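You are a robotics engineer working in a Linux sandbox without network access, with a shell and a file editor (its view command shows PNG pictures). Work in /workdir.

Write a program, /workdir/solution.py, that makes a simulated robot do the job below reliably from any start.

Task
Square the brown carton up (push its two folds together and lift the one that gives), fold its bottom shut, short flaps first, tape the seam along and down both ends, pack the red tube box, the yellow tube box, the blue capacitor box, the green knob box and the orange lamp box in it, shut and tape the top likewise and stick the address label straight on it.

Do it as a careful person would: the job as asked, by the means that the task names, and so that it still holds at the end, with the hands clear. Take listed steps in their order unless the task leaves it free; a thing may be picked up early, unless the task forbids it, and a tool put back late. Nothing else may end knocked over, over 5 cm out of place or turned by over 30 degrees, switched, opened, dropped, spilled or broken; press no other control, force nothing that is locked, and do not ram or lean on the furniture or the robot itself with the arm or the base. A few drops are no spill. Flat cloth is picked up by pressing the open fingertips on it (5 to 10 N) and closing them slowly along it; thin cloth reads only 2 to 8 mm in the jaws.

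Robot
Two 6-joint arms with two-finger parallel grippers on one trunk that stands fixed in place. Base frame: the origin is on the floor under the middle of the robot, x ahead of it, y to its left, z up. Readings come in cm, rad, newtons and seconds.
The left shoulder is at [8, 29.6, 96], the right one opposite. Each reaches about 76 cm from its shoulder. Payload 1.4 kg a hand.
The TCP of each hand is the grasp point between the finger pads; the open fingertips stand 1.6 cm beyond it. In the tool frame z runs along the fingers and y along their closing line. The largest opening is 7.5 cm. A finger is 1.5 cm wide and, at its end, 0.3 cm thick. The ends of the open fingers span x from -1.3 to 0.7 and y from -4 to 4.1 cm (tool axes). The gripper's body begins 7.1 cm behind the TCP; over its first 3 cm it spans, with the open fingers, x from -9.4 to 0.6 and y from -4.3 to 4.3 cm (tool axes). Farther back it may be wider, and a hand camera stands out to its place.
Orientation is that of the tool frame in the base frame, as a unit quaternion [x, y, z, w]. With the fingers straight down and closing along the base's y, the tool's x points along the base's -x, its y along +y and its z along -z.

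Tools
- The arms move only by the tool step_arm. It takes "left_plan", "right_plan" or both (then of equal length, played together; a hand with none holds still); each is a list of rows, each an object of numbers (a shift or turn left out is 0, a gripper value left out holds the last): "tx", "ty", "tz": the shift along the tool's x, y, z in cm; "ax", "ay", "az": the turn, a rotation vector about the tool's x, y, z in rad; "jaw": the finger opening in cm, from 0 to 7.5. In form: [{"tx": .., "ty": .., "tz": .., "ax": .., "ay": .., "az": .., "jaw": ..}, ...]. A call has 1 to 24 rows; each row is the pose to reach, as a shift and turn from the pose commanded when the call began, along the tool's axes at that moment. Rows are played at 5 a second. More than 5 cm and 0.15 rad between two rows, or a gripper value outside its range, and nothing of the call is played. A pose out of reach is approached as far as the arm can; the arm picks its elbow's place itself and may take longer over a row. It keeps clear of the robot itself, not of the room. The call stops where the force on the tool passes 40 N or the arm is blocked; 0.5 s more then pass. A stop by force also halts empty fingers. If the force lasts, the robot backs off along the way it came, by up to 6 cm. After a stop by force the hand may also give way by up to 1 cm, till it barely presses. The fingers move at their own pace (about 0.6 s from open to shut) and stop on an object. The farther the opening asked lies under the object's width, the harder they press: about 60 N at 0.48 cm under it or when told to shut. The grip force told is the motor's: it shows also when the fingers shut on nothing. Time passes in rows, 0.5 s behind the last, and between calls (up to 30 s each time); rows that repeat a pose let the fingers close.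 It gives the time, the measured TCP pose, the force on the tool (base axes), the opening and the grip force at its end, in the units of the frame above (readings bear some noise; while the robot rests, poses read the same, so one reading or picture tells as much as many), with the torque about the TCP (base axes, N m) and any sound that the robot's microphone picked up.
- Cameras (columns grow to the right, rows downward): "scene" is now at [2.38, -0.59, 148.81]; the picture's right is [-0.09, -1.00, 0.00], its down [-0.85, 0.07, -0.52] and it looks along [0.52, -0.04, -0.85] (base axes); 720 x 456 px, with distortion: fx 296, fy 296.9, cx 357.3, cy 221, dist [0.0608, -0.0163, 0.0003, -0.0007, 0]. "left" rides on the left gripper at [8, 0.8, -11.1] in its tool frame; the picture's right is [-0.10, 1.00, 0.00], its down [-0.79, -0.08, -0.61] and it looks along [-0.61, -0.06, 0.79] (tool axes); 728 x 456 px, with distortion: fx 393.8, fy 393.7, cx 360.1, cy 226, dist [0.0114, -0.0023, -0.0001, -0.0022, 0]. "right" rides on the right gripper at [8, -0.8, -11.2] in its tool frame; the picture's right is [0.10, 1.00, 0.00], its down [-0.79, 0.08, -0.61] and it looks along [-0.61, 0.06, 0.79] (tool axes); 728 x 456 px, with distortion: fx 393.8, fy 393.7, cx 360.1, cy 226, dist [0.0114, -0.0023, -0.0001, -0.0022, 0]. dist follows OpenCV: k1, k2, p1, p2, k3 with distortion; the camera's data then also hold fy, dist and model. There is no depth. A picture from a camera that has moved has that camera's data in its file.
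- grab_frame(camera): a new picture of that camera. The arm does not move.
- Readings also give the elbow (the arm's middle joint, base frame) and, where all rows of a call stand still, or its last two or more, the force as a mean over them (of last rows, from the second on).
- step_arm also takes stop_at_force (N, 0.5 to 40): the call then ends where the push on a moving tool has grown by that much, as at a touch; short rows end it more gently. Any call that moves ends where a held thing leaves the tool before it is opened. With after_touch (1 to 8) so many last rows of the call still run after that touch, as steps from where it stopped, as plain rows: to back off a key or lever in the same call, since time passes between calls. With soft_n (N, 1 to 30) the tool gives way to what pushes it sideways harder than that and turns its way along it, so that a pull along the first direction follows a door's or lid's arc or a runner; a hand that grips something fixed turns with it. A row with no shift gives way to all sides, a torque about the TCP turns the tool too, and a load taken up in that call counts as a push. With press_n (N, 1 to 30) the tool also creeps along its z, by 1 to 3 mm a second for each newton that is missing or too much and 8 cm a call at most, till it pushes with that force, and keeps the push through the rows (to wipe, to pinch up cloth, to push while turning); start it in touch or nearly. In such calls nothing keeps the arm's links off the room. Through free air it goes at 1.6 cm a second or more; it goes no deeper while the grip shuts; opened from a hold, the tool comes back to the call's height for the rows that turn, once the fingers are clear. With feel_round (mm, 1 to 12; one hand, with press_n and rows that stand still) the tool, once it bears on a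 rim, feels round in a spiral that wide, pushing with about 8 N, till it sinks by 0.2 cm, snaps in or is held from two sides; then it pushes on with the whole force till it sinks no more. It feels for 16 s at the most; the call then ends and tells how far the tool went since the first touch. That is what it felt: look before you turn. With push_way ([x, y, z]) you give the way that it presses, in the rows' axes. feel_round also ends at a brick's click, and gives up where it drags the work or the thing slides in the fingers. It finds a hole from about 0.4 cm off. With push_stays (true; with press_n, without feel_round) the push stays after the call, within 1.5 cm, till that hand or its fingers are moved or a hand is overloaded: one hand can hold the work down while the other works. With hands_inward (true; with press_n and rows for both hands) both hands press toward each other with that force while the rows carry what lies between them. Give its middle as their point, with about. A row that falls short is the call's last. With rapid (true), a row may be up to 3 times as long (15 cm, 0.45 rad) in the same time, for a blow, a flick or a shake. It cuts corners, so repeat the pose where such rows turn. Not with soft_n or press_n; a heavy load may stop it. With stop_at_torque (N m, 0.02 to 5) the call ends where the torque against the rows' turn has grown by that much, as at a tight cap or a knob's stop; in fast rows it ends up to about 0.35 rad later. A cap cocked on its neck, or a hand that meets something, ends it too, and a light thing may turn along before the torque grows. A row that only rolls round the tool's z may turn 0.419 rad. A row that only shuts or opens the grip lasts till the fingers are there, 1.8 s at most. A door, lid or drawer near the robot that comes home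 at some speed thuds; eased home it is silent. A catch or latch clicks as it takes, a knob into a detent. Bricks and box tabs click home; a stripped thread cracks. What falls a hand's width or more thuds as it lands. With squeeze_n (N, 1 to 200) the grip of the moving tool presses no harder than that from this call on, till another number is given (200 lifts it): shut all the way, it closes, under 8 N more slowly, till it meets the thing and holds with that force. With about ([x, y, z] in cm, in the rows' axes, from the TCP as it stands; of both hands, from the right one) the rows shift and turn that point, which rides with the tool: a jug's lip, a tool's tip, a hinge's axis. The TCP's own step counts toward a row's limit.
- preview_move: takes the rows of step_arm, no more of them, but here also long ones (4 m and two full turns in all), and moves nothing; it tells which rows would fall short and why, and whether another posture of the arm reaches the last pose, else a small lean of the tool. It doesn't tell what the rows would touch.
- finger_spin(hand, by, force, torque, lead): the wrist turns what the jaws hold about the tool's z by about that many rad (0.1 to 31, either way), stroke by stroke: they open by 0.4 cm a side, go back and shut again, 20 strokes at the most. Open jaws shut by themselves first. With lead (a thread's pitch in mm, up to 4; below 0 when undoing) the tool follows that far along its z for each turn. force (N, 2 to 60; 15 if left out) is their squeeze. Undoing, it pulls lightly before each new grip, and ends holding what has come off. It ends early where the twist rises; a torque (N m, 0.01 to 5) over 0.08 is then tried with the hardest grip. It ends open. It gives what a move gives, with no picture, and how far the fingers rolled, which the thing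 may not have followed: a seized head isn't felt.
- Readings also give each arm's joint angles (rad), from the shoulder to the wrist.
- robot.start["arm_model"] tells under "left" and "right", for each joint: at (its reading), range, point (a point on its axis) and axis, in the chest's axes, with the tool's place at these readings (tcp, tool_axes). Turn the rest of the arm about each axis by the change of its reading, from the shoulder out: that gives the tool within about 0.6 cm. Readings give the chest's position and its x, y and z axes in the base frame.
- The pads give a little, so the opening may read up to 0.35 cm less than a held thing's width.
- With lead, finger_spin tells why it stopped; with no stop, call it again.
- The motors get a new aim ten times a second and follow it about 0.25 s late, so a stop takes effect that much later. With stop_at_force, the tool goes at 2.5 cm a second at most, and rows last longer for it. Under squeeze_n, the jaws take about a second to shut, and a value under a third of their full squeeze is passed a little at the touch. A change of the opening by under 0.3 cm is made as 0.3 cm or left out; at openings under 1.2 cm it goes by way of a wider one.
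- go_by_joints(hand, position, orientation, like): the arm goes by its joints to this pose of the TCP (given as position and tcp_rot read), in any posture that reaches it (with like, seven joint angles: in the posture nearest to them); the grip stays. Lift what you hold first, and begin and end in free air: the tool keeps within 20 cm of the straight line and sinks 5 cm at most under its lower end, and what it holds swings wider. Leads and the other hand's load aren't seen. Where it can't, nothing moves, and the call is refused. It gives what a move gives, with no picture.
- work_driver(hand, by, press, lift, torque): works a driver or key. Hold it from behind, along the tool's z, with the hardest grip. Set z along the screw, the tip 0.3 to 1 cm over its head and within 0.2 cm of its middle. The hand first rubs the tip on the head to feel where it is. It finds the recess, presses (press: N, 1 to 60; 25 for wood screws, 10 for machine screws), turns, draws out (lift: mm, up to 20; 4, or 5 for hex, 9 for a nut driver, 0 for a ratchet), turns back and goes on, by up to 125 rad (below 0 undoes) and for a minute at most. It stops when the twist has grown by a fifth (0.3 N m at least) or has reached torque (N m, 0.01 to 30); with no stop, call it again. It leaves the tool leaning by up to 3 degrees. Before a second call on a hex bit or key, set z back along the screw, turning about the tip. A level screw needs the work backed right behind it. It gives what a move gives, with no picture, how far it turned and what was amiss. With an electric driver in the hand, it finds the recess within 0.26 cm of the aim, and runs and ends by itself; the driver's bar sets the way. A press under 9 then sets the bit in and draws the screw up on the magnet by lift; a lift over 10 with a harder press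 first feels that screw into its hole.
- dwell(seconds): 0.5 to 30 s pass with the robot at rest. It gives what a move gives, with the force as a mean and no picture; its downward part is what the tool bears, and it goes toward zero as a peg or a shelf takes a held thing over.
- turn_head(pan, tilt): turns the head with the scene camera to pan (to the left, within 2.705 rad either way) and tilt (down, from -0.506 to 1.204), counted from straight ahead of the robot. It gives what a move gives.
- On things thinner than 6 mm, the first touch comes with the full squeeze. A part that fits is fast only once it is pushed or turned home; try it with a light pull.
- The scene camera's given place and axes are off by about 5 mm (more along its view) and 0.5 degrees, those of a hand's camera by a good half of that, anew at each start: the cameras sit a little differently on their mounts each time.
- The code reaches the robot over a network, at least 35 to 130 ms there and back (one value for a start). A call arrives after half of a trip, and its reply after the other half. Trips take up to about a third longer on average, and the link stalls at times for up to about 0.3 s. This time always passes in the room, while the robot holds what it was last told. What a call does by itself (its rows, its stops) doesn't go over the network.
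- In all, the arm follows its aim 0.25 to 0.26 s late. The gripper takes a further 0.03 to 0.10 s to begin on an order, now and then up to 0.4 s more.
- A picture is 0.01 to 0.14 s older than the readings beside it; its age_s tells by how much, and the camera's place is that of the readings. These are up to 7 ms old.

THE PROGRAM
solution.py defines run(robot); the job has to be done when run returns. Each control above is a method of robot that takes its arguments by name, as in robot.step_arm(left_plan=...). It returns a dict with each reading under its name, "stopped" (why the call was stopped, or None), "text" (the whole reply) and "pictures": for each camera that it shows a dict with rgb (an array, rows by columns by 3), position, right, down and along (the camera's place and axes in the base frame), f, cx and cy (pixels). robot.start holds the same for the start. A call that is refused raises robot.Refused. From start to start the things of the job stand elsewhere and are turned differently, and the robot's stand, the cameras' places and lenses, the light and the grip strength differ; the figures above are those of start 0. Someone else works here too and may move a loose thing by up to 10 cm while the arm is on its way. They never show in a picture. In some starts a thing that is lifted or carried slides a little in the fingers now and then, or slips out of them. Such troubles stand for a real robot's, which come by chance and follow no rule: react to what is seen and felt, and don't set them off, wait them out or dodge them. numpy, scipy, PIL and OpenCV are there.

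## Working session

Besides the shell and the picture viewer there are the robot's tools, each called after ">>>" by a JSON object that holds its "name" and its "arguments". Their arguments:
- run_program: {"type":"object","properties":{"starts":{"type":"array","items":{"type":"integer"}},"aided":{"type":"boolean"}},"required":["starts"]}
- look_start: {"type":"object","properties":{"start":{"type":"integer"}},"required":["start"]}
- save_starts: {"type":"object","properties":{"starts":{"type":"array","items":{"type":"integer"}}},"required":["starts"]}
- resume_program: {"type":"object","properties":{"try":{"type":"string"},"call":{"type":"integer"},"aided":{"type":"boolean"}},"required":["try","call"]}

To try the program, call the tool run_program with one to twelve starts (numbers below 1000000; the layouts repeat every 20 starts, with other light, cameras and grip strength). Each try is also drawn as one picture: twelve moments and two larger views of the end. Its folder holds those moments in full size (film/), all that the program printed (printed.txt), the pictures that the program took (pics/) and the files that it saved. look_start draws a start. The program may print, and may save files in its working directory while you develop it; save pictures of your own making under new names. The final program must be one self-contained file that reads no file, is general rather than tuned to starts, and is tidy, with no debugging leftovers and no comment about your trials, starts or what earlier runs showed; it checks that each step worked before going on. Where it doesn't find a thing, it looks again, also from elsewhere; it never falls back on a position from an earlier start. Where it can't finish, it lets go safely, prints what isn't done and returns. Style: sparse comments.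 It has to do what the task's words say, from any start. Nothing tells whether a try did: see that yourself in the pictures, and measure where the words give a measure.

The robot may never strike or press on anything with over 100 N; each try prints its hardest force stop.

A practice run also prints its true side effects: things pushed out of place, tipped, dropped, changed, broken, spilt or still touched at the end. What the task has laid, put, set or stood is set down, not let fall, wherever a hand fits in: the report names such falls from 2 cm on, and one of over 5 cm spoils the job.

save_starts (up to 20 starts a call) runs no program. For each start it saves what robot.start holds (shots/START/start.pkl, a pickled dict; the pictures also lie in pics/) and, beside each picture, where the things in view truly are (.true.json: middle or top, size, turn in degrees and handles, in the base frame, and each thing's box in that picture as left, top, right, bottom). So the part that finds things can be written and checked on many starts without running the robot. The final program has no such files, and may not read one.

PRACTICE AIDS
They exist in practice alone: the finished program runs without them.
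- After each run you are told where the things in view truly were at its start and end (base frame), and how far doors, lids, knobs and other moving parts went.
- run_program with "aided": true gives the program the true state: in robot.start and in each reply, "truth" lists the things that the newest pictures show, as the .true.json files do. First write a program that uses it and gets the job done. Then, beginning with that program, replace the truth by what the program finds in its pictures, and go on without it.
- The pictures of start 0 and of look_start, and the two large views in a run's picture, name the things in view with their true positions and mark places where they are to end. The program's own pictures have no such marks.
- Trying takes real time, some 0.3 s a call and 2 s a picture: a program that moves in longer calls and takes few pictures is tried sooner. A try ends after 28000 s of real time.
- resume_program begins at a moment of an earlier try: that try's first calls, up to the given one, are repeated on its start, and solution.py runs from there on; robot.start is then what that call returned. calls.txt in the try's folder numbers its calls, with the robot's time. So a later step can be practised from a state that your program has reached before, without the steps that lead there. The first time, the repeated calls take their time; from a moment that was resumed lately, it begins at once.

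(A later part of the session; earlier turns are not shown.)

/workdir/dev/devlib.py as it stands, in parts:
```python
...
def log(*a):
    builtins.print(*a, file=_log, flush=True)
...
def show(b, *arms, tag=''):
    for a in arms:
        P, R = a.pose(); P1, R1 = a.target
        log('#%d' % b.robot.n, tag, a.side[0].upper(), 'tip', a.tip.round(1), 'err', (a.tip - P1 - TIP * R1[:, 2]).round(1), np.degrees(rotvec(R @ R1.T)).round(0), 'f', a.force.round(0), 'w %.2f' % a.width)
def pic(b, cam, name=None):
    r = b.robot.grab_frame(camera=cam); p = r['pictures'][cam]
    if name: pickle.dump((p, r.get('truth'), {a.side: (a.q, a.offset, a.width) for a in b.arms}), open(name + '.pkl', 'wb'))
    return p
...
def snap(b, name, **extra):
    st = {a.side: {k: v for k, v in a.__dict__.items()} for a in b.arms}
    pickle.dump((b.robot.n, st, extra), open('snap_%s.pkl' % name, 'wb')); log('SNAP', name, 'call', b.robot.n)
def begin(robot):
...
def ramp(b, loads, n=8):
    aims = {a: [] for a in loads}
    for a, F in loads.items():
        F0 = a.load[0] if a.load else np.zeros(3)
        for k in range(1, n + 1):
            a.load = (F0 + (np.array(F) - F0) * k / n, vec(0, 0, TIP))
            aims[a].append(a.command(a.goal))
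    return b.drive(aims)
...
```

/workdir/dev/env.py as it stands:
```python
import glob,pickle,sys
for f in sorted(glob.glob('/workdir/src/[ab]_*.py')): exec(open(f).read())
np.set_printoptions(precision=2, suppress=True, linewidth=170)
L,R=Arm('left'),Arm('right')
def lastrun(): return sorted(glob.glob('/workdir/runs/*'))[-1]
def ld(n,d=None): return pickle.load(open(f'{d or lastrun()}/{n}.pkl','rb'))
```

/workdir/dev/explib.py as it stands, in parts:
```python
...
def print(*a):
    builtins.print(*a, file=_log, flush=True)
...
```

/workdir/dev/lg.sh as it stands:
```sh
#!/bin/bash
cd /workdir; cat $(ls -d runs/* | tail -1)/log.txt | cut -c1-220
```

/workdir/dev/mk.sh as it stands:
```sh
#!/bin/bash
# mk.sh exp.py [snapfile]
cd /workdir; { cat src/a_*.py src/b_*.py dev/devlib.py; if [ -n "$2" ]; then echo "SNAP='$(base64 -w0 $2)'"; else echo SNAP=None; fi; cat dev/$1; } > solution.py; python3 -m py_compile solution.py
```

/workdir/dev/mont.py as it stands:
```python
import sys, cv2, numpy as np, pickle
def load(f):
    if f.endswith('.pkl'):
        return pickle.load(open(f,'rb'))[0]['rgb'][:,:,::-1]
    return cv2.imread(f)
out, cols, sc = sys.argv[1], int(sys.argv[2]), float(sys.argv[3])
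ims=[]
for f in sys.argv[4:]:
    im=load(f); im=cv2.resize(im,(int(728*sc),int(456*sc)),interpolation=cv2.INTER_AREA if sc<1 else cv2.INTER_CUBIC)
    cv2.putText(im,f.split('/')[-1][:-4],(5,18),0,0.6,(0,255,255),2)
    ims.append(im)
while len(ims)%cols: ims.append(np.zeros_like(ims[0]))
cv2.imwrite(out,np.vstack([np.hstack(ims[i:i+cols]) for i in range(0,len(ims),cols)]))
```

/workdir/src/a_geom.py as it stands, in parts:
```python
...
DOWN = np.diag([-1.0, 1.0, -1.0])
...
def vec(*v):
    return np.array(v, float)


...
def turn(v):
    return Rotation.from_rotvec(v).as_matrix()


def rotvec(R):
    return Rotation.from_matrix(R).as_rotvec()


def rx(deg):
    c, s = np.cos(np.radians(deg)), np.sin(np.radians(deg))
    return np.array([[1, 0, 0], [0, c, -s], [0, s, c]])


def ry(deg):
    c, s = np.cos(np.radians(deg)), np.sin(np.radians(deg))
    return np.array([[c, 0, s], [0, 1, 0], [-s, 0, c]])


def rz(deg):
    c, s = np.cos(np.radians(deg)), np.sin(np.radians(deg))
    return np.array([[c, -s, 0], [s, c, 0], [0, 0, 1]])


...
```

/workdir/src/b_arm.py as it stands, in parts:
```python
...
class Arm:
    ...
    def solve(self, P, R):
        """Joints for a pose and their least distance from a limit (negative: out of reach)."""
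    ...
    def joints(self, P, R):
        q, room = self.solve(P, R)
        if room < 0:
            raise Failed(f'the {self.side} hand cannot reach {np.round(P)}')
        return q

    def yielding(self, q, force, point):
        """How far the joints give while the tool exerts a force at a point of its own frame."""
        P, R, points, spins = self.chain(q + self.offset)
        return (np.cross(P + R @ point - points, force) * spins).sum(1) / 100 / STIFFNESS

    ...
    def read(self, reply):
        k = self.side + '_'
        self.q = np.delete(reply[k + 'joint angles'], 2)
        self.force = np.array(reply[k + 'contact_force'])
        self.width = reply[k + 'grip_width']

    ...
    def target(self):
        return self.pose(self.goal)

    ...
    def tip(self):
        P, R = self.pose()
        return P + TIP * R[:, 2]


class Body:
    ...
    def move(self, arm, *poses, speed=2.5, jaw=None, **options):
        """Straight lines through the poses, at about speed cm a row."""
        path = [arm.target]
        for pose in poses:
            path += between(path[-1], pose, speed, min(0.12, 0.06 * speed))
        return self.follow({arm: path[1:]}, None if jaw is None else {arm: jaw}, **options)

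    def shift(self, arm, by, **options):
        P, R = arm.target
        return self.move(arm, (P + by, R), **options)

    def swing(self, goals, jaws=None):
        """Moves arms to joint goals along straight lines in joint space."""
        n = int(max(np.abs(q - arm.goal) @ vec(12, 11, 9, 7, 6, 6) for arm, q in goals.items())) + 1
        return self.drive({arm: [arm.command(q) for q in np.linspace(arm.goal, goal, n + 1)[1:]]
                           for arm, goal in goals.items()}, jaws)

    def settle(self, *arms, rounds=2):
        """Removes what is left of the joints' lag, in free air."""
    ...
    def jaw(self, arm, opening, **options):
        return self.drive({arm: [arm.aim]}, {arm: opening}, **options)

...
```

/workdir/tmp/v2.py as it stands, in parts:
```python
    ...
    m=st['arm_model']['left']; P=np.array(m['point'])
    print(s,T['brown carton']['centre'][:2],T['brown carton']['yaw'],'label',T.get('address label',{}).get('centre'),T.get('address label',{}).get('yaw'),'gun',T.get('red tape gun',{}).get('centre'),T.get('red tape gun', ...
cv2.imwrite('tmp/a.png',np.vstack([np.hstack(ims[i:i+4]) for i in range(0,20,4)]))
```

```bash
cd /workdir; dev/lg.sh; d=$(ls -d runs/* | tail -1); cat $d/printed.txt | tail -3; python3 dev/mont.py tmp/a.png 2 0.7 $d/s60.pkl $d/s90.pkl $d/s130.pkl $d/s-10.pkl
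```

```text
aim 30 flap 9.9 t [-2.  1.  8.]
aim -10 flap 1.5 t [ 0. -1. -4.]
aim 60 flap 21.3 t [-5. -1.  9.]
aim -10 flap 7.5 t [-2. -1. -5.]
aim 90 flap 31.7 t [-3. -0.  6.]
aim -10 flap 13.4 t [-1. -0. -4.]
aim 90 flap 13.3 t [-1. -3.  4.]
aim -10 flap 8.8 t [-2. -2. -4.]
aim -11 flap 8.8 t [-1. -0. -3.]
aim 110 flap 8.8 t [-4.  2.  2.]
    CARTON ([53.7, 6.6, 74.2], -105.0, 0) bbf=8.8 btf=0.0 bw=116.3 fbf=0.0 lbf=0.0 rbf=-1.7 rtf=-0.0 rw=63.7
aim -10 flap 8.5 t [-1. -1. -5.]
aim 130 flap 8.5 t [-6.  2.  3.]
    CARTON ([54.6, 6.8, 74.3], -108.0, 1) bbf=8.5 btf=0.0 bw=117.8 fbf=0.0 lbf=0.0 rbf=-1.8 rtf=-0.0 rw=62.2
aim -10 flap 8.1 t [-2.  0. -5.]
aim 150 flap 6.9 t [-8.  1. -7.]
    CARTON ([55.1, 6.8, 74.3], -110.0, 1) bbf=6.9 btf=0.0 bw=118.6 fbf=0.0 lbf=0.0 rbf=-1.6 rtf=-0.0 rw=61.4
aim -10 flap 8.0 t [-2. -1. -3.]
    CARTON ([55.1, 6.8, 74.2], -110.0, 1) bbf=8.0 btf=0.0 bw=118.6 fbf=0.0 lbf=0.0 rbf=-1.6 rtf=-0.0 rw=61.4
```

View /workdir/tmp/a.png

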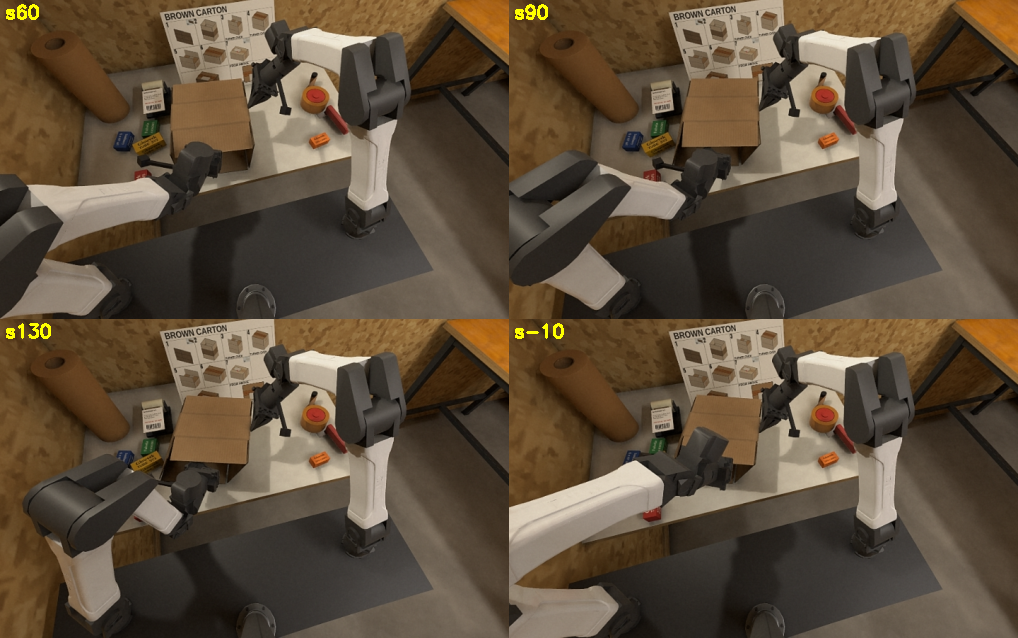

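```bash
cd /workdir
cat > dev/e14.py <<'E'
def run(robot):
    b = begin(robot); L, R = b.arms
    G0, GR = vec(53.4, -43.3, 76.9), rz(10)
    gp, gr = vec(-6.3, -1.7, 0), ry(-40) @ DOWN
    P, Q = G0 + GR @ gp, GR @ gr
    b.swing({R: R.joints(P - 8 * Q[:, 2], Q), L: L.joints(*tip([47, 11, 84], rx(-30) @ ry(-15) @ DOWN))}, {R: 5.5})
    b.settle(R); b.move(R, (P, Q), speed=1); b.settle(R); show(b, R); pic(b, 'right', 'g0')
    b.jaw(R, 0); b.jaw(R, 0); show(b, R); pic(b, 'right', 'g1')
    b.move(L, tip([47, 11, 74.6], L.target[1]), speed=1); ramp(b, {L: [0, 0, -8]})
    R.load = (vec(0, 0, 4), gr.T @ (vec(3, 0, 0) - gp))
    b.shift(R, vec(0, 0, 12), speed=1); show(b, R); b.settle(R, rounds=3); show(b, R); log('trim', np.degrees(R.trim), 'unit', np.degrees(R.yielding(R.q, *R.load)))
    pic(b, 'right', 'g2'); log(b.robot.seen.get('red tape gun'))
    RO = vec(14.15, -5.05, 0)
    def pose(c, tilt):
        Rg = rx(-tilt) @ np.column_stack([-Z, -Y, -X])
        return c + Rg @ (gp - RO), Rg @ gr
    def rep(tag):
        P, Q = R.pose(); Rg = Q @ gr.T
        log('#%d' % b.robot.n, tag, 'roller', P + Rg @ (RO - gp), 'f', R.force.round(0), 'w', R.width)
    b.shift(R, vec(0, 5, 10)); R.trim *= 0
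    b.swing({R: R.joints(*pose(vec(47, -22, 84), 20))}); show(b, R); b.settle(R, rounds=3); show(b, R); log('trim', np.degrees(R.trim), 'unit', np.degrees(R.yielding(R.q, *R.load)))
    pic(b, 'right', 'g3'); pic(b, 'scene', 's3'); log(b.robot.seen.get('red tape gun')); rep('up')
    b.move(L, tip([47, 11, 74.6], L.target[1]), speed=1)
    snap(b, 'gun')
    for z in (78, 77, 76, 75, 74):
        b.move(R, pose(vec(47, -22, z), 20), speed=0.5); rep('z%d' % z)
    pic(b, 'left', 'l4')
    for y in (-19, -16, -13, -10):
        b.move(R, pose(vec(47, y, 74), 20), speed=0.7); rep('y%d' % y)
    pic(b, 'right', 'g5'); pic(b, 'scene', 's5'); log(list(b.robot.seen)); log(b.robot.last['text'])
    snap(b, 'laid')
    for t in (0, -15, -30):
        b.move(R, pose(vec(47, -10, 75), t), speed=1); rep('t%d' % t)
    pic(b, 'scene', 's6')
    for k in range(1, 6):
        b.move(R, pose(vec(47, -10 + 0.7 * k, 75.5 + 1.2 * k), -30), speed=0.5); rep('lift%d' % k); pic(b, 'scene', 'u%d' % k)
    pic(b, 'right', 'g7')
E
dev/mk.sh e14.py runs/011_start10/snap_clear.pkl; python3 - <<'E'
exec(open('/workdir/dev/env.py').read())
gp, gr = vec(-6.3, -1.7, 0), ry(-40) @ DOWN;RO = vec(14.15, -5.05, 0)
def pose(c, tilt):
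    Rg = rx(-tilt) @ np.column_stack([-Z, -Y, -X])
    return c + Rg @ (gp - RO), Rg @ gr
for c,t in (((47,-22,84),20),((47,-10,74),20),((47,-10,75),-30)): print(R.solve(*pose(vec(*c),t)))
G0, GR = vec(53.4, -43.3, 76.9), rz(10)
print(R.solve(G0 + GR @ gp, GR @ gr))
E
```

```text
(array([ 0.51, -0.09,  2.13,  0.36,  2.18, -3.03]), np.float64(-0.9749971159987467))
(array([ 0.8 ,  0.36,  2.  ,  0.23,  2.35, -2.73]), np.float64(-0.6754348806465287))
(array([ 0.13,  0.11,  2.65, -0.59,  1.35, -2.65]), np.float64(-0.5907511896145299))
(array([-0.47,  0.62,  2.03, -0.1 ,  1.17, -0.52]), np.float64(1.0236200407566751))
```

>>> {"name": "resume_program", "arguments": {"try": "011_start10", "call": 13, "aided": true}}

```text
start 10: the program crashed; ended at 56 s after 19 calls; force stops 0; side effects: order carton left is still touched; order gun is still touched; picture: runs/016_start10/film.png
truly, at the start (base frame, cm): brown carton middle [49.0, -0.7, 74.2], turned -90.0 degrees; red tube box middle [36.5, 17.1, 76.0], turned -71.0 degrees; brown carton inside top [44.5, -0.7, 82.8], turned -90.0 degrees; yellow tube box middle [49.8, 18.7, 76.0], turned -156.0 degrees; blue capacitor box middle [56.7, 34.2, 75.5], turned 75.0 degrees; green knob box middle [59.4, 24.4, 75.6], turned -100.0 degrees; orange lamp box middle [38.5, -36.7, 75.5], turned -170.0 degrees; address label middle [68.5, 20.8, 81.5], turned -90.0 degrees; brown carton back bottom flap middle [39.6, -17.7, 75.2], turned to 0.0 degrees (shut 90.0, open 0.0); brown carton front bottom flap middle [39.6, -0.7, 74.2], turned to 0.0 degrees (shut 90.0, open 0.0); brown carton left bottom flap middle [40.0, 2.8, 74.9], turned to 0.0 degrees (shut 90.0, open 0.0); brown carton back wall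 middle [49.0, -17.7, 75.2], turned to 178.0 degrees (shut 90.0, open 0.0); brown carton left wall middle [49.0, 2.8, 74.9], turned to 2.0 degrees (shut 90.0, open 0.0); brown carton back top flap middle [58.4, -17.7, 75.2], turned to 0.0 degrees (shut 90.0, open 0.0); brown carton left top flap middle [58.0, 2.8, 74.9], turned to 0.0 degrees (shut 90.0, open 0.0); brown carton front top flap middle [58.4, -0.7, 74.2], turned to 0.0 degrees (shut 90.0, open 0.0)
truly, at the end (base frame, cm): brown carton middle [47.3, 1.3, 74.2], turned -90.0 degrees; red tube box middle [36.6, 27.8, 76.0], turned -92.0 degrees; brown carton inside top [42.8, 1.3, 82.8], turned -90.0 degrees; yellow tube box middle [52.5, 25.0, 76.0], turned -161.0 degrees; blue capacitor box middle [56.7, 34.2, 75.5], turned 75.0 degrees; green knob box middle [59.4, 24.4, 75.6], turned -100.0 degrees; orange lamp box middle [38.5, -36.7, 75.5], turned -170.0 degrees; address label middle [68.5, 20.8, 81.5], turned -90.0 degrees; brown carton left wall middle [47.3, 4.8, 74.9], turned to 2.0 degrees (shut 90.0, open 0.0); red tape gun middle [53.5, -38.1, 99.1], turned 9.0 degrees; brown carton left bottom flap middle [38.3, 4.8, 74.9], turned to 0.0 degrees (shut 90.0, open 0.0); brown carton left top flap middle [56.3, 4.8, 74.9], turned to 0.0 degrees (shut 90.0, open 0.0); brown carton front bottom flap middle [37.9, 1.3, 74.2], turned to 0.0 degrees (shut 90.0, open 0.0); brown carton front top flap middle [56.7, 1.3, 74.2], turned to 0.0 degrees (shut 90.0, open 0.0); brown carton back wall middle [47.3, -15.7, 75.2], turned to 178.0 degrees (shut 90.0, open 0.0); label feeder middle [73.4, 20.8, 77.7], turned -90.0 degrees
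truly, parts that move: brown carton back bottom flap turns from 90 (shut) to 0 (open) degrees: 0 at the start, 0 to 0 on the way, 0 at the end; brown carton front bottom flap turns from 90 (shut) to 0 (open) degrees: 0 at the start, 0 to 0 on the way, 0 at the end; brown carton left bottom flap turns from 90 (shut) to 0 (open) degrees: 0 at the start, 0 to 0 on the way, 0 at the end; brown carton back wall turns from 90 (shut) to 0 (open) degrees: 178 at the start, 178 to 178 on the way, 178 at the end; brown carton left wall turns from 90 (shut) to 0 (open) degrees: 2 at the start, 2 to 2 on the way, 2 at the end; brown carton back top flap turns from 90 (shut) to 0 (open) degrees: 0 at the start, 0 to 0 on the way, 0 at the end; brown carton left top flap turns from 90 (shut) to 0 (open) degrees: 0 at the start, 0 to 0 on the way, 0 at the end; brown carton front top flap turns from 90 (shut) to 0 (open) degrees: 0 at the start, 0 to 0 on the way, 0 at the end
Traceback (most recent call last):
  File "solution.py", line 341, in run
    b.swing({R: R.joints(*pose(vec(47, -22, 84), 20))}); show(b, R); b.settle(R, rounds=3); show(b, R); log('trim', np.degrees(R.trim), 'unit', np.degrees(R.yielding(R.q, *R.load)))
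                ~~~~~~~~^^^^^^^^^^^^^^^^^^^^^^^^^^^^^
  File "solution.py", line 130, in joints
    raise Failed(f'the {self.side} hand cannot reach {np.round(P)}')
<run_path>.Failed: the right hand cannot reach [ 47. -18. 104.]
```

```bash
cd /workdir; dev/lg.sh; d=$(ls -d runs/* | tail -1); cat $d/printed.txt | tail -3; python3 dev/mont.py tmp/a.png 3 0.7 $d/g1.pkl $d/g3.pkl $d/s3.pkl $d/g5.pkl $d/s5.pkl $d/s6.pkl $d/u2.pkl $d/u5.pkl $d/g7.pkl
```

```text
#20  R tip [ 48.4 -45.8  75.5] err [-0.1  0.1 -0.1] [ 0.  0. -1.] f [ 1. -1.  2.] w 5.48
#23  R tip [ 48.2 -46.   75.4] err [-0.3 -0.1 -0.3] [-0.  1. -1.] f [-1. -0.  3.] w 2.18
#27  R tip [ 48.6 -46.   87.4] err [ 0.1 -0.1 -0.3] [-0.  0. -1.] f [ 0.  0. -9.] w 2.18
#30  R tip [ 48.5 -46.   87.7] err [ 0.  -0.1  0.1] [ 0.  0. -0.] f [ 2.  0. -0.] w 2.18
trim [-0.07 -0.25 -0.23  0.37 -0.07  0.14] unit [ 0.   -1.4  -1.13 -3.77 -2.15  0.25]
{'name': 'red tape gun', 'centre': [53.5, -42.7, 88.9], 'size': [30.7, 12.5, 5.8], 'yaw': 9.0, 'tilt': 1, 'foot_top_z': [85.9, 92.0], 'handles': [[44.5, -45.9, 88.9]]}
  File "solution.py", line 130, in joints
    raise Failed(f'the {self.side} hand cannot reach {np.round(P)}')
<run_path>.Failed: the right hand cannot reach [ 47. -18. 104.]Traceback (most recent call last):
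  File "/workdir/dev/mont.py", line 9, in <module>
    im=load(f); im=cv2.resize(im,(int(728*sc),int(456*sc)),interpolation=cv2.INTER_AREA if sc<1 else cv2.INTER_CUBIC)
  File "/workdir/dev/mont.py", line 4, in load
    return pickle.load(open(f,'rb'))[0]['rgb'][:,:,::-1]
                       ~~~~^^^^^^^^
FileNotFoundError: [Errno 2] No such file or directory: 'runs/016_start10/g3.pkl'
```

View /workdir/tmp/a.png

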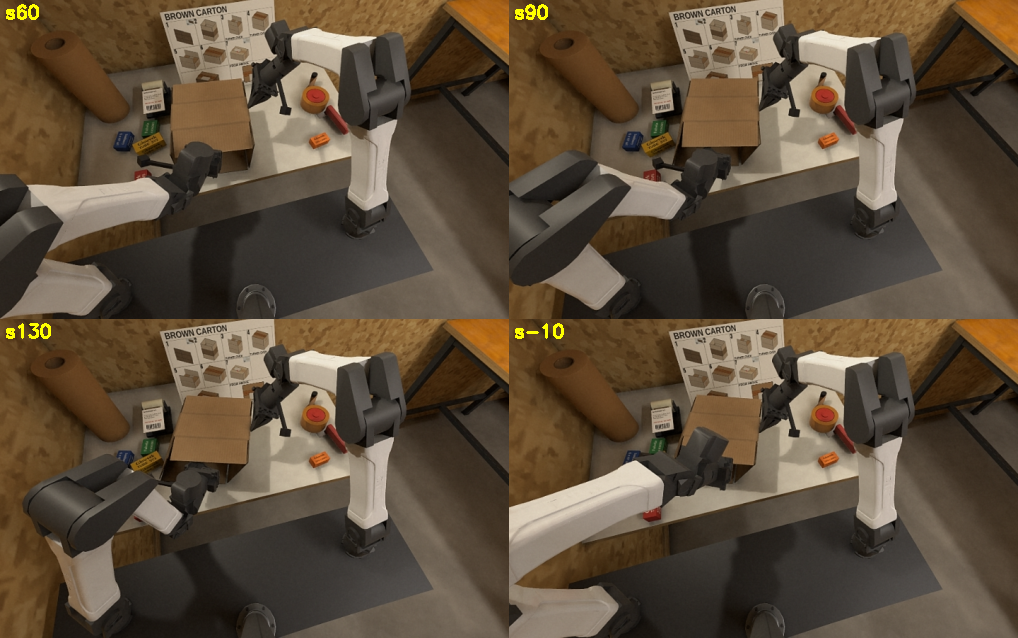

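```bash
cd /workdir
cat > tmp/r1.py <<'E'
exec(open('/workdir/dev/env.py').read())
RO = vec(14.15, -5.05, 0); gp=vec(-6.3,-1.7,0)
def pose(c,yaw,tilt,gr):
    t=rz(yaw)@X
    Rg=turn(np.radians(tilt)*np.cross(Z,t))@np.column_stack([-Z,-t,np.cross(Z,t)])
    return c+Rg@(gp-RO),Rg@gr
def path(c,yaw,top):
    t=rz(yaw)@X; c=vec(c[0],c[1],top)
    return [(c-13.5*t-5*Z,-15),(c-13*t+1.2*Z,0),(c+1.2*Z,20),(c+13*t+1.2*Z,45),(c+13.5*t-5*Z,60),(c+15*t-5*Z,40)]
for name,arm in (('R',R),('L',L)):
  for flip in (0,180):
    for al in (-30,0,20,40,55):
      gr=ry(-al)@rz(flip)@DOWN
      row=[]
      for yaw in range(0,360,20):
        m=min(arm.solve(*pose(p,yaw,t,gr))[1] for top in(84.5,92.6) for p,t in path((45,-5),yaw,top))
        row.append('%5.1f'%m if m>-.5 else '    .')
      print(name,flip,'%3d'%al,''.join(row))
print('yaw      ',''.join('%5d'%y for y in range(0,360,20)))
E
python3 tmp/r1.py
```

```text
R 0 -30     .    .    .    .    .    .    .    .    .    .    .    .    .    .    .    .    .    .
R 0   0     .    .    .    .    .    .    .    .    .    .    .    .    .    .    .    .    .    .
R 0  20     .    .    .    .    .    .    .    .    .    .    .    .    .    .    .    .    .    .
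R 0  40     .    .    .    .    .    .    .    .    .    .    .    .    .    .    .    .    .    .
R 0  55     .    .    .    .    .    .    .    .    .    .    .    .    .    .    .    .    .    .
R 180 -30     .    .    .    .    .    .    .    .    .    .    .    .    .    .    .    .    .    .
R 180   0     .    .    .    .    .  0.4  0.5  0.1 -0.3    .    .    .    .    .    .    .    .    .
R 180  20     .    .    .    .    .    .  0.4  0.6    .    .    .    .    .    .    .    .    .    .
R 180  40     .    .    .    .    .    .    .    .    .    .    .    .    .    .    .    .    .    .
R 180  55     .    .    .    .    .    .    .    .    .    .    .    .    .    .    .    .    .    .
L 0 -30     .    .    .    .    .    .    .    .    .    .    .    .    .    .    .    .    .    .
L 0   0     .    .    .    .    .    .    .    .    .    .    .    .    .    .    .    .    .    .
L 0  20     .    .    .    .    .    .    .    .    .    .    .    .    .    .    .    .    .    .
L 0  40     .    .    .    .    .    .    .    .    .    .    .    .    .    .    .    .    .    .
L 0  55     .    .    .    .    .    .    .    .    .    .    .    .    .    .    .    .    .    .
L 180 -30     .    . -0.4 -0.3    .    .    .    .    .    .    .    .    .    .    .    .    .    .
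L 180   0     .    .  0.5  0.3 -0.0    .    .    .    .    .    .    .    .    .    .    .    .    .
L 180  20     .    . -0.3  0.5    .    .    .    .    .    .    .    .    .    .    .    .    .    .
L 180  40     .    .    .    .    .    .    .    .    .    .    .    .    .    .    .    .    .    .
L 180  55     .    .    .    .    .    .    .    .    .    .    .    .    .    .    .    .    .    .
yaw           0   20   40   60   80  100  120  140  160  180  200  220  240  260  280  300  320  340
```

```bash
cd /workdir; cat > tmp/r2.py <<'E'
exec(open('/workdir/dev/env.py').read())
RO = vec(14.15, -5.05, 0)
def pose(c,yaw,tilt,gr,gp):
    t=rz(yaw)@X
    Rg=turn(np.radians(tilt)*np.cross(Z,t))@np.column_stack([-Z,-t,np.cross(Z,t)])
    return c+Rg@(gp-RO),Rg@gr
def path(c,yaw,top):
    t=rz(yaw)@X; c=vec(c[0],c[1],top)
    return [(c-13.5*t-5*Z,(0,10,20)),(c-13*t+1.2*Z,(10,25,40)),(c+1.2*Z,(20,40,60)),(c+13*t+1.2*Z,(45,60,75)),(c+13.5*t-5*Z,(60,75)),(c+15*t-5*Z,(45,))]
yaws=range(60,260,10)
print('yaw                ',''.join('%5d'%y for y in yaws))
for flip,gx,als in ((0,-6.3,(20,35,50)),(180,-3.3,(-15,0,15,30))):
  for top in (84.5,92.6):
    for al in als:
      gr=ry(-al)@rz(flip)@DOWN; gp=vec(gx,-1.7,0)
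      row=[]
      for yaw in yaws:
        m=max(min(max(R.solve(*pose(p,yaw,t,gr,gp))[1] for t in ts) for p,ts in path(c,yaw,top)) for c in((44,-5),(44,-12),(44,2)))
        row.append('%5.1f'%m if m>-.3 else '    .')
      print('%3d top %.1f al %3d'%(flip,top,al),''.join(row))
E
python3 tmp/r2.py
```

```text
yaw                    60   70   80   90  100  110  120  130  140  150  160  170  180  190  200  210  220  230  240  250
  0 top 84.5 al  20     .    .    .    .    .    .    .    .    .    .    . -0.3    .  0.2 -0.3    .    .    .    .    .
  0 top 84.5 al  35     .    .    .    .    .    .    .    .    .    .    . -0.3 -0.2  0.1 -0.1    .    .    .    .    .
  0 top 84.5 al  50     .    .    .    .    .    .    .    .    .    .    .    . -0.3  0.0  0.2    .    .    .    .    .
  0 top 92.6 al  20     .    .    .    .    .    .    .    .    .    .    . -0.1 -0.0  0.0    .    .    .    .    .    .
  0 top 92.6 al  35     .    .    .    .    .    .    .    .    .    .    . -0.2 -0.1  0.1    .    .    .    .    .    .
  0 top 92.6 al  50     .    .    .    .    .    .    .    .    .    .    .    . -0.3 -0.1    .    .    .    .    .    .
180 top 84.5 al -15     .    .    .    . -0.2 -0.2 -0.2 -0.1 -0.1 -0.3    .    .    .    .    .    .    .    .    .    .
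180 top 84.5 al   0     . -0.3  0.2  0.2  0.3  0.4  0.4  0.4  0.2  0.0 -0.1    .    .    .    .    .    .    .    .    .
180 top 84.5 al  15     .    .    .  0.2  0.3  0.4  0.5  0.5  0.6  0.4  0.3  0.1 -0.1 -0.2 -0.2    .    .    .    .    .
180 top 84.5 al  30     .    .    .    .    .  0.3  0.3  0.4  0.5  0.6  0.7  0.4  0.1 -0.0 -0.1    .    .    .    .    .
180 top 92.6 al -15     .  0.1  0.2  0.2  0.2  0.2  0.2  0.2  0.2  0.1 -0.0 -0.1 -0.2    .    .    .    .    .    .    .
180 top 92.6 al   0     .    .  0.3  0.4  0.5  0.6  0.6  0.6  0.5  0.4  0.3  0.2  0.0 -0.0 -0.0    .    .    .    .    .
180 top 92.6 al  15     .    .    .  0.2  0.3  0.4  0.5  0.6  0.7  0.8  0.6  0.3  0.1  0.0    .    .    .    .    .    .
180 top 92.6 al  30     .    .    .    .    .  0.3  0.3  0.4  0.5  0.6  0.7  0.5  0.3  0.1    .    .    .    .    .    .
```

```bash
cd /workdir
cat > dev/e14.py <<'E'
RO = vec(14.15, -5.05, 0)
gp, gr = vec(-3.6, -1.7, -0.5), ry(-20) @ rz(180) @ DOWN
def gpose(c, tilt, yaw=135):
    t = rz(yaw) @ X
    Rg = turn(np.radians(tilt) * np.cross(Z, t)) @ np.column_stack([-Z, -t, np.cross(Z, t)])
    return c + Rg @ (gp - RO), Rg @ gr
def rep(b, tag):
    R = b.right; P, Q = R.pose(); Rg = Q @ gr.T
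    log('#%d' % b.robot.n, tag, 'roller', (P + Rg @ (RO - gp)).round(1), 'rot', np.degrees(rotvec(Q @ R.target[1].T)).round(0), 'f', R.force.round(0), 'w', R.width)
def run(robot):
    b = begin(robot); L, R = b.arms
    G0, GR = vec(53.4, -43.3, 76.9), rz(10)
    g1, r1 = vec(-6.3, -1.7, 0), ry(-20) @ DOWN
    P, Q = G0 + GR @ g1, GR @ r1
    b.swing({R: R.joints(P - 8 * Q[:, 2], Q), L: L.joints(*tip([54, -2, 84], rx(-30) @ ry(-25) @ DOWN))}, {R: 5.5})
    b.move(R, (P, Q), speed=1); b.settle(R); b.jaw(R, 0)
    b.move(L, tip([54, -2, 74.6], L.target[1]), speed=1); ramp(b, {L: [0, 0, -8]})
    R.load = (vec(0, 0, 4), r1.T @ (vec(3, 0, 0) - g1))
    G1, GR1 = vec(50, -46, 76.9), rz(65)
    b.move(R, (P + 6 * Z, Q), (G1 + GR1 @ g1 + 6 * Z, GR1 @ r1), (G1 + GR1 @ g1, GR1 @ r1), speed=1.5); R.load = None
    b.shift(R, vec(0, 0, -0.2)); b.jaw(R, 5.5); b.shift(R, vec(0, 0, 9))
    P, Q = G1 + GR1 @ gp, GR1 @ gr
    b.swing({R: R.joints(P + 9 * Z, Q)}); pic(b, 'right', 'g0'); log(b.robot.seen.get('red tape gun'))
    b.move(R, (P, Q), speed=1); b.settle(R); b.jaw(R, 0); show(b, R); pic(b, 'right', 'g1')
    R.load = (vec(0, 0, 4), gr.T @ (vec(3, 0, 0) - gp))
    b.shift(R, vec(0, 0, 22), speed=1.5); R.trim *= 0
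    t = rz(135) @ X; S = vec(56, -22, 0)
    b.swing({R: R.joints(*gpose(S + 84 * Z, 15))}); show(b, R); b.settle(R, rounds=3); show(b, R); log('trim', np.degrees(R.trim), 'unit', np.degrees(R.yielding(R.q, *R.load)))
    pic(b, 'right', 'g3'); log(b.robot.seen.get('red tape gun')); pic(b, 'scene', 's3'); rep(b, 'up')
    snap(b, 'gun')
    for z in (78, 77, 76, 75, 74):
        b.move(R, gpose(S + z * Z, 15), speed=0.5); rep(b, 'z%d' % z)
    for d in (3, 6, 9, 12):
        b.move(R, gpose(S + d * t + 74 * Z, 15), speed=0.7); rep(b, 'd%d' % d)
    pic(b, 'right', 'g5'); pic(b, 'scene', 's5'); log(list(b.robot.seen))
    snap(b, 'laid')
    for a in (0, -15, -30):
        b.move(R, gpose(S + 12 * t + 75 * Z, a), speed=1); rep(b, 't%d' % a)
    pic(b, 'right', 'g6')
    for k in range(1, 6):
        b.move(R, gpose(S + (12 + 0.7 * k) * t + (75.5 + 1.2 * k) * Z, -30), speed=0.5); rep(b, 'lift%d' % k); pic(b, 'right', 'u%d' % k)
    pic(b, 'scene', 's7')
E
dev/mk.sh e14.py runs/011_start10/snap_clear.pkl; python3 - <<'E'
exec(open('/workdir/dev/env.py').read()); exec(open('/workdir/dev/e14.py').read())
t = rz(135) @ X; S = vec(56, -22, 0)
for c,a in ((S+84*Z,15),(S+74*Z,15),(S+12*t+74*Z,15),(S+12*t+74*Z,-30)): print(R.solve(*gpose(c,a)))
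G1, GR1 = vec(50, -46, 76.9), rz(65)
print(R.solve(G1 + GR1 @ gp, GR1 @ gr),R.solve(G1 + GR1 @ gp+22*Z, GR1 @ gr),R.solve(G1 + GR1 @ vec(-6.3, -1.7, 0), GR1 @ ry(-20) @ DOWN))
print(L.solve(*tip([54, -2, 84], rx(-30) @ ry(-25) @ DOWN)))
E
```

```text
(array([ 0.03,  0.18,  1.93, -0.12,  0.95, -0.53]), np.float64(0.9115487799643586))
(array([ 0.03,  0.37,  2.14, -0.52,  0.95, -0.53]), np.float64(0.9109651907766154))
(array([ 0.32,  0.15,  2.45, -0.67,  1.22, -0.41]), np.float64(0.5984227485722076))
(array([-0.11,  0.68,  1.84, -0.36,  0.57,  0.05]), np.float64(0.5298305150552296))
(array([-0.63,  1.15,  1.02,  1.04,  1.23,  1.37]), np.float64(0.49288555168387016)) (array([-0.63,  1.11,  0.24,  1.86,  1.23,  1.37]), np.float64(-0.4694208016102064)) (array([-0.51,  1.04,  1.09,  1.04,  1.22, -1.65]), np.float64(0.40526754723679526))
(array([0.48, 0.83, 1.3 , 0.37, 1.36, 0.66]), np.float64(0.8544703140944345))
```

```bash
cd /workdir; sed -i 's/b.shift(R, vec(0, 0, 22), speed=1.5)/b.shift(R, vec(0, 0, 7), speed=1.5); b.shift(R, vec(-10, 2, 10))/; s/R.joints(P + 9 \* Z, Q)/R.joints(P + 8 * Z, Q)/; s/G1, GR1 = vec(50, -46, 76.9)/G1, GR1 = vec(47, -45, 76.9)/' dev/e14.py; dev/mk.sh e14.py runs/011_start10/snap_clear.pkl
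```

```text
(no output)
```

>>> {"name": "resume_program", "arguments": {"try": "011_start10", "call": 13, "aided": true}}

```text
start 10: the program ran to its end; ended at 103 s after 53 calls; force stops 0; side effects: order carton left top is still touched; picture: runs/017_start10/film.png
truly, at the start (base frame, cm): brown carton middle [49.0, -0.7, 74.2], turned -90.0 degrees; red tube box middle [36.5, 17.1, 76.0], turned -71.0 degrees; brown carton inside top [44.5, -0.7, 82.8], turned -90.0 degrees; yellow tube box middle [49.8, 18.7, 76.0], turned -156.0 degrees; blue capacitor box middle [56.7, 34.2, 75.5], turned 75.0 degrees; green knob box middle [59.4, 24.4, 75.6], turned -100.0 degrees; orange lamp box middle [38.5, -36.7, 75.5], turned -170.0 degrees; address label middle [68.5, 20.8, 81.5], turned -90.0 degrees; brown carton back bottom flap middle [39.6, -17.7, 75.2], turned to 0.0 degrees (shut 90.0, open 0.0); brown carton front bottom flap middle [39.6, -0.7, 74.2], turned to 0.0 degrees (shut 90.0, open 0.0); brown carton left bottom flap middle [40.0, 2.8, 74.9], turned to 0.0 degrees (shut 90.0, open 0.0); brown carton back wall middle [49.0, -17.7, 75.2], turned to 178.0 degrees (shut 90.0, open 0.0); brown carton left wall middle [49.0, 2.8, 74.9], turned to 2.0 degrees (shut 90.0, open 0.0); brown carton back top flap middle [58.4, -17.7, 75.2], turned to 0.0 degrees (shut 90.0, open 0.0); brown carton left top flap middle [58.0, 2.8, 74.9], turned to 0.0 degrees (shut 90.0, open 0.0); brown carton front top flap middle [58.4, -0.7, 74.2], turned to 0.0 degrees (shut 90.0, open 0.0)
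truly, at the end (base frame, cm): brown carton middle [47.5, 1.0, 74.2], turned -90.0 degrees; red tube box middle [36.6, 27.8, 76.0], turned -92.0 degrees; brown carton inside top [43.1, 1.1, 82.9], turned -90.0 degrees; yellow tube box middle [52.5, 25.0, 76.0], turned -161.0 degrees; blue capacitor box middle [56.7, 34.2, 75.5], turned 75.0 degrees; green knob box middle [59.4, 24.4, 75.6], turned -100.0 degrees; orange lamp box middle [38.5, -36.7, 75.5], turned -170.0 degrees; address label middle [68.5, 20.8, 81.5], turned -90.0 degrees; brown carton front top flap middle [56.9, 1.0, 74.2], turned to -0.0 degrees (shut 90.0, open 0.0); brown carton left top flap middle [56.5, 4.5, 74.8], turned to 0.3 degrees (shut 90.0, open 0.0); brown carton left wall middle [47.5, 4.6, 74.9], turned to 2.0 degrees (shut 90.0, open 0.0); brown carton back top flap middle [56.8, -16.0, 75.2], turned to 0.0 degrees (shut 90.0, open 0.0); brown carton back wall middle [47.4, -15.9, 75.2], turned to 178.0 degrees (shut 90.0, open 0.0); brown carton front bottom flap middle [38.1, 1.1, 74.2], turned to 0.0 degrees (shut 90.0, open 0.0); brown carton left bottom flap middle [38.5, 4.6, 74.9], turned to 0.0 degrees (shut 90.0, open 0.0); brown carton back bottom flap middle [38.0, -15.9, 75.2], turned to 0.0 degrees (shut 90.0, open 0.0)
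truly, parts that move: brown carton back bottom flap turns from 90 (shut) to 0 (open) degrees: 0 at the start, 0 to 0 on the way, 0 at the end; brown carton front bottom flap turns from 90 (shut) to 0 (open) degrees: 0 at the start, 0 to 0 on the way, 0 at the end; brown carton left bottom flap turns from 90 (shut) to 0 (open) degrees: 0 at the start, 0 to 0 on the way, 0 at the end; brown carton back wall turns from 90 (shut) to 0 (open) degrees: 178 at the start, 178 to 178 on the way, 178 at the end; brown carton left wall turns from 90 (shut) to 0 (open) degrees: 2 at the start, 2 to 2 on the way, 2 at the end; brown carton back top flap turns from 90 (shut) to 0 (open) degrees: 0 at the start, 0 to 0 on the way, 0 at the end; brown carton left top flap turns from 90 (shut) to 0 (open) degrees: 0 at the start, 0 to 0.3 on the way, 0.3 at the end; brown carton front top flap turns from 90 (shut) to 0 (open) degrees: 0 at the start, 0 to 0 on the way, -0 at the end
```

```bash
cd /workdir; dev/lg.sh; d=$(ls -d runs/* | tail -1); rm tmp/a.png; python3 dev/mont.py tmp/a.png 3 0.7 $d/g1.pkl $d/g3.pkl $d/s3.pkl $d/g5.pkl $d/s5.pkl $d/g6.pkl $d/u2.pkl $d/u5.pkl $d/s7.pkl
```

```text
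{'name': 'red tape gun', 'centre': [47.4, -45.0, 76.9], 'size': [30.7, 12.5, 5.8], 'yaw': 66.0, 'tilt': 0, 'foot_top_z': [74.0, 79.8], 'handles': [[45.1, -54.3, 76.9]]}
#30  R tip [ 48.4 -47.9  73.5] err [ 1.2  0.6 -1.4] [ 0. -2.  1.] f [-1. -4. 19.] w 0.00
#35  R tip [ 57.7 -19.5 105.6] err [1.1 0.2 4.1] [-0. -8.  1.] f [ 7. -0.  1.] w 0.00
#38  R tip [ 56.3 -19.6 101.1] err [-0.2  0.2 -0.4] [0. 1. 0.] f [-9. -0. -2.] w 0.00
trim [0.   1.51 0.99 5.51 0.08 0.41] unit [ 0.   -1.41 -1.27 -4.68 -0.5  -0.96]
None
#40 up roller [ 55.5 -21.8  83.6] rot [0. 1. 0.] f [-9. -0. -2.] w 0.0
SNAP gun call 40
#41 z78 roller [ 55.6 -21.6  77.8] rot [0. 1. 1.] f [ 1. -1.  3.] w 0.0
#42 z77 roller [ 55.7 -21.6  76.8] rot [0. 1. 1.] f [ 0. -2.  4.] w 0.0
#43 z76 roller [ 55.6 -21.5  75.8] rot [0. 1. 1.] f [ 1. -0.  3.] w 0.0
#44 z75 roller [ 55.4 -21.5  74.7] rot [1. 1. 1.] f [-1.  0.  4.] w 0.0
#45 z74 roller [ 55.4 -21.5  73.6] rot [1. 1. 1.] f [ 0. -1.  4.] w 0.0
#46 d3 roller [ 53.6 -20.   73.7] rot [-0.  1. -0.] f [ 8.  0. -2.] w 0.0
#47 d6 roller [ 51.6 -18.2  73.8] rot [-1.  1. -0.] f [ 8. -1. -2.] w 0.0
#48 d9 roller [ 49.5 -15.8  73.9] rot [-0.  0. -0.] f [ 6.  1. -2.] w 0.0
#49 d12 roller [ 47.6 -13.8  73.9] rot [-0.  0. -0.] f [ 6.  1. -2.] w 0.0
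['brown carton', 'red tube box', 'brown carton inside', 'yellow tube box', 'blue capacitor box', 'green knob box', 'orange lamp box', 'address label', 'brown carton front top flap', 'brown carton left top flap', 'brown c
SNAP laid call 51
#52 t0 roller [ 47.  -13.4  74.7] rot [0. 1. 0.] f [-7.  0. -0.] w 0.0
#53 t-15 roller [ 45.9 -13.1  74.8] rot [1. 3. 1.] f [-7.  1.  0.] w 0.0
#54 t-30 roller [ 45.1 -12.8  75.4] rot [2. 5. 0.] f [-9.  3.  1.] w 0.0
#56 lift1 roller [ 44.6 -12.3  77.1] rot [2. 5. 0.] f [ 8. -2. -3.] w 0.0
#58 lift2 roller [ 44.2 -11.7  78.2] rot [2. 5. 1.] f [ 7. -1. -2.] w 0.0
#60 lift3 roller [ 43.7 -11.3  79.5] rot [2. 5. 0.] f [ 7. -1. -3.] w 0.0
#62 lift4 roller [ 43.2 -10.8  80.7] rot [2. 5. 0.] f [ 7. -2. -2.] w 0.0
#64 lift5 roller [ 42.9 -10.4  81.9] rot [2. 5. 0.] f [ 8. -2. -2.] w 0.0
```

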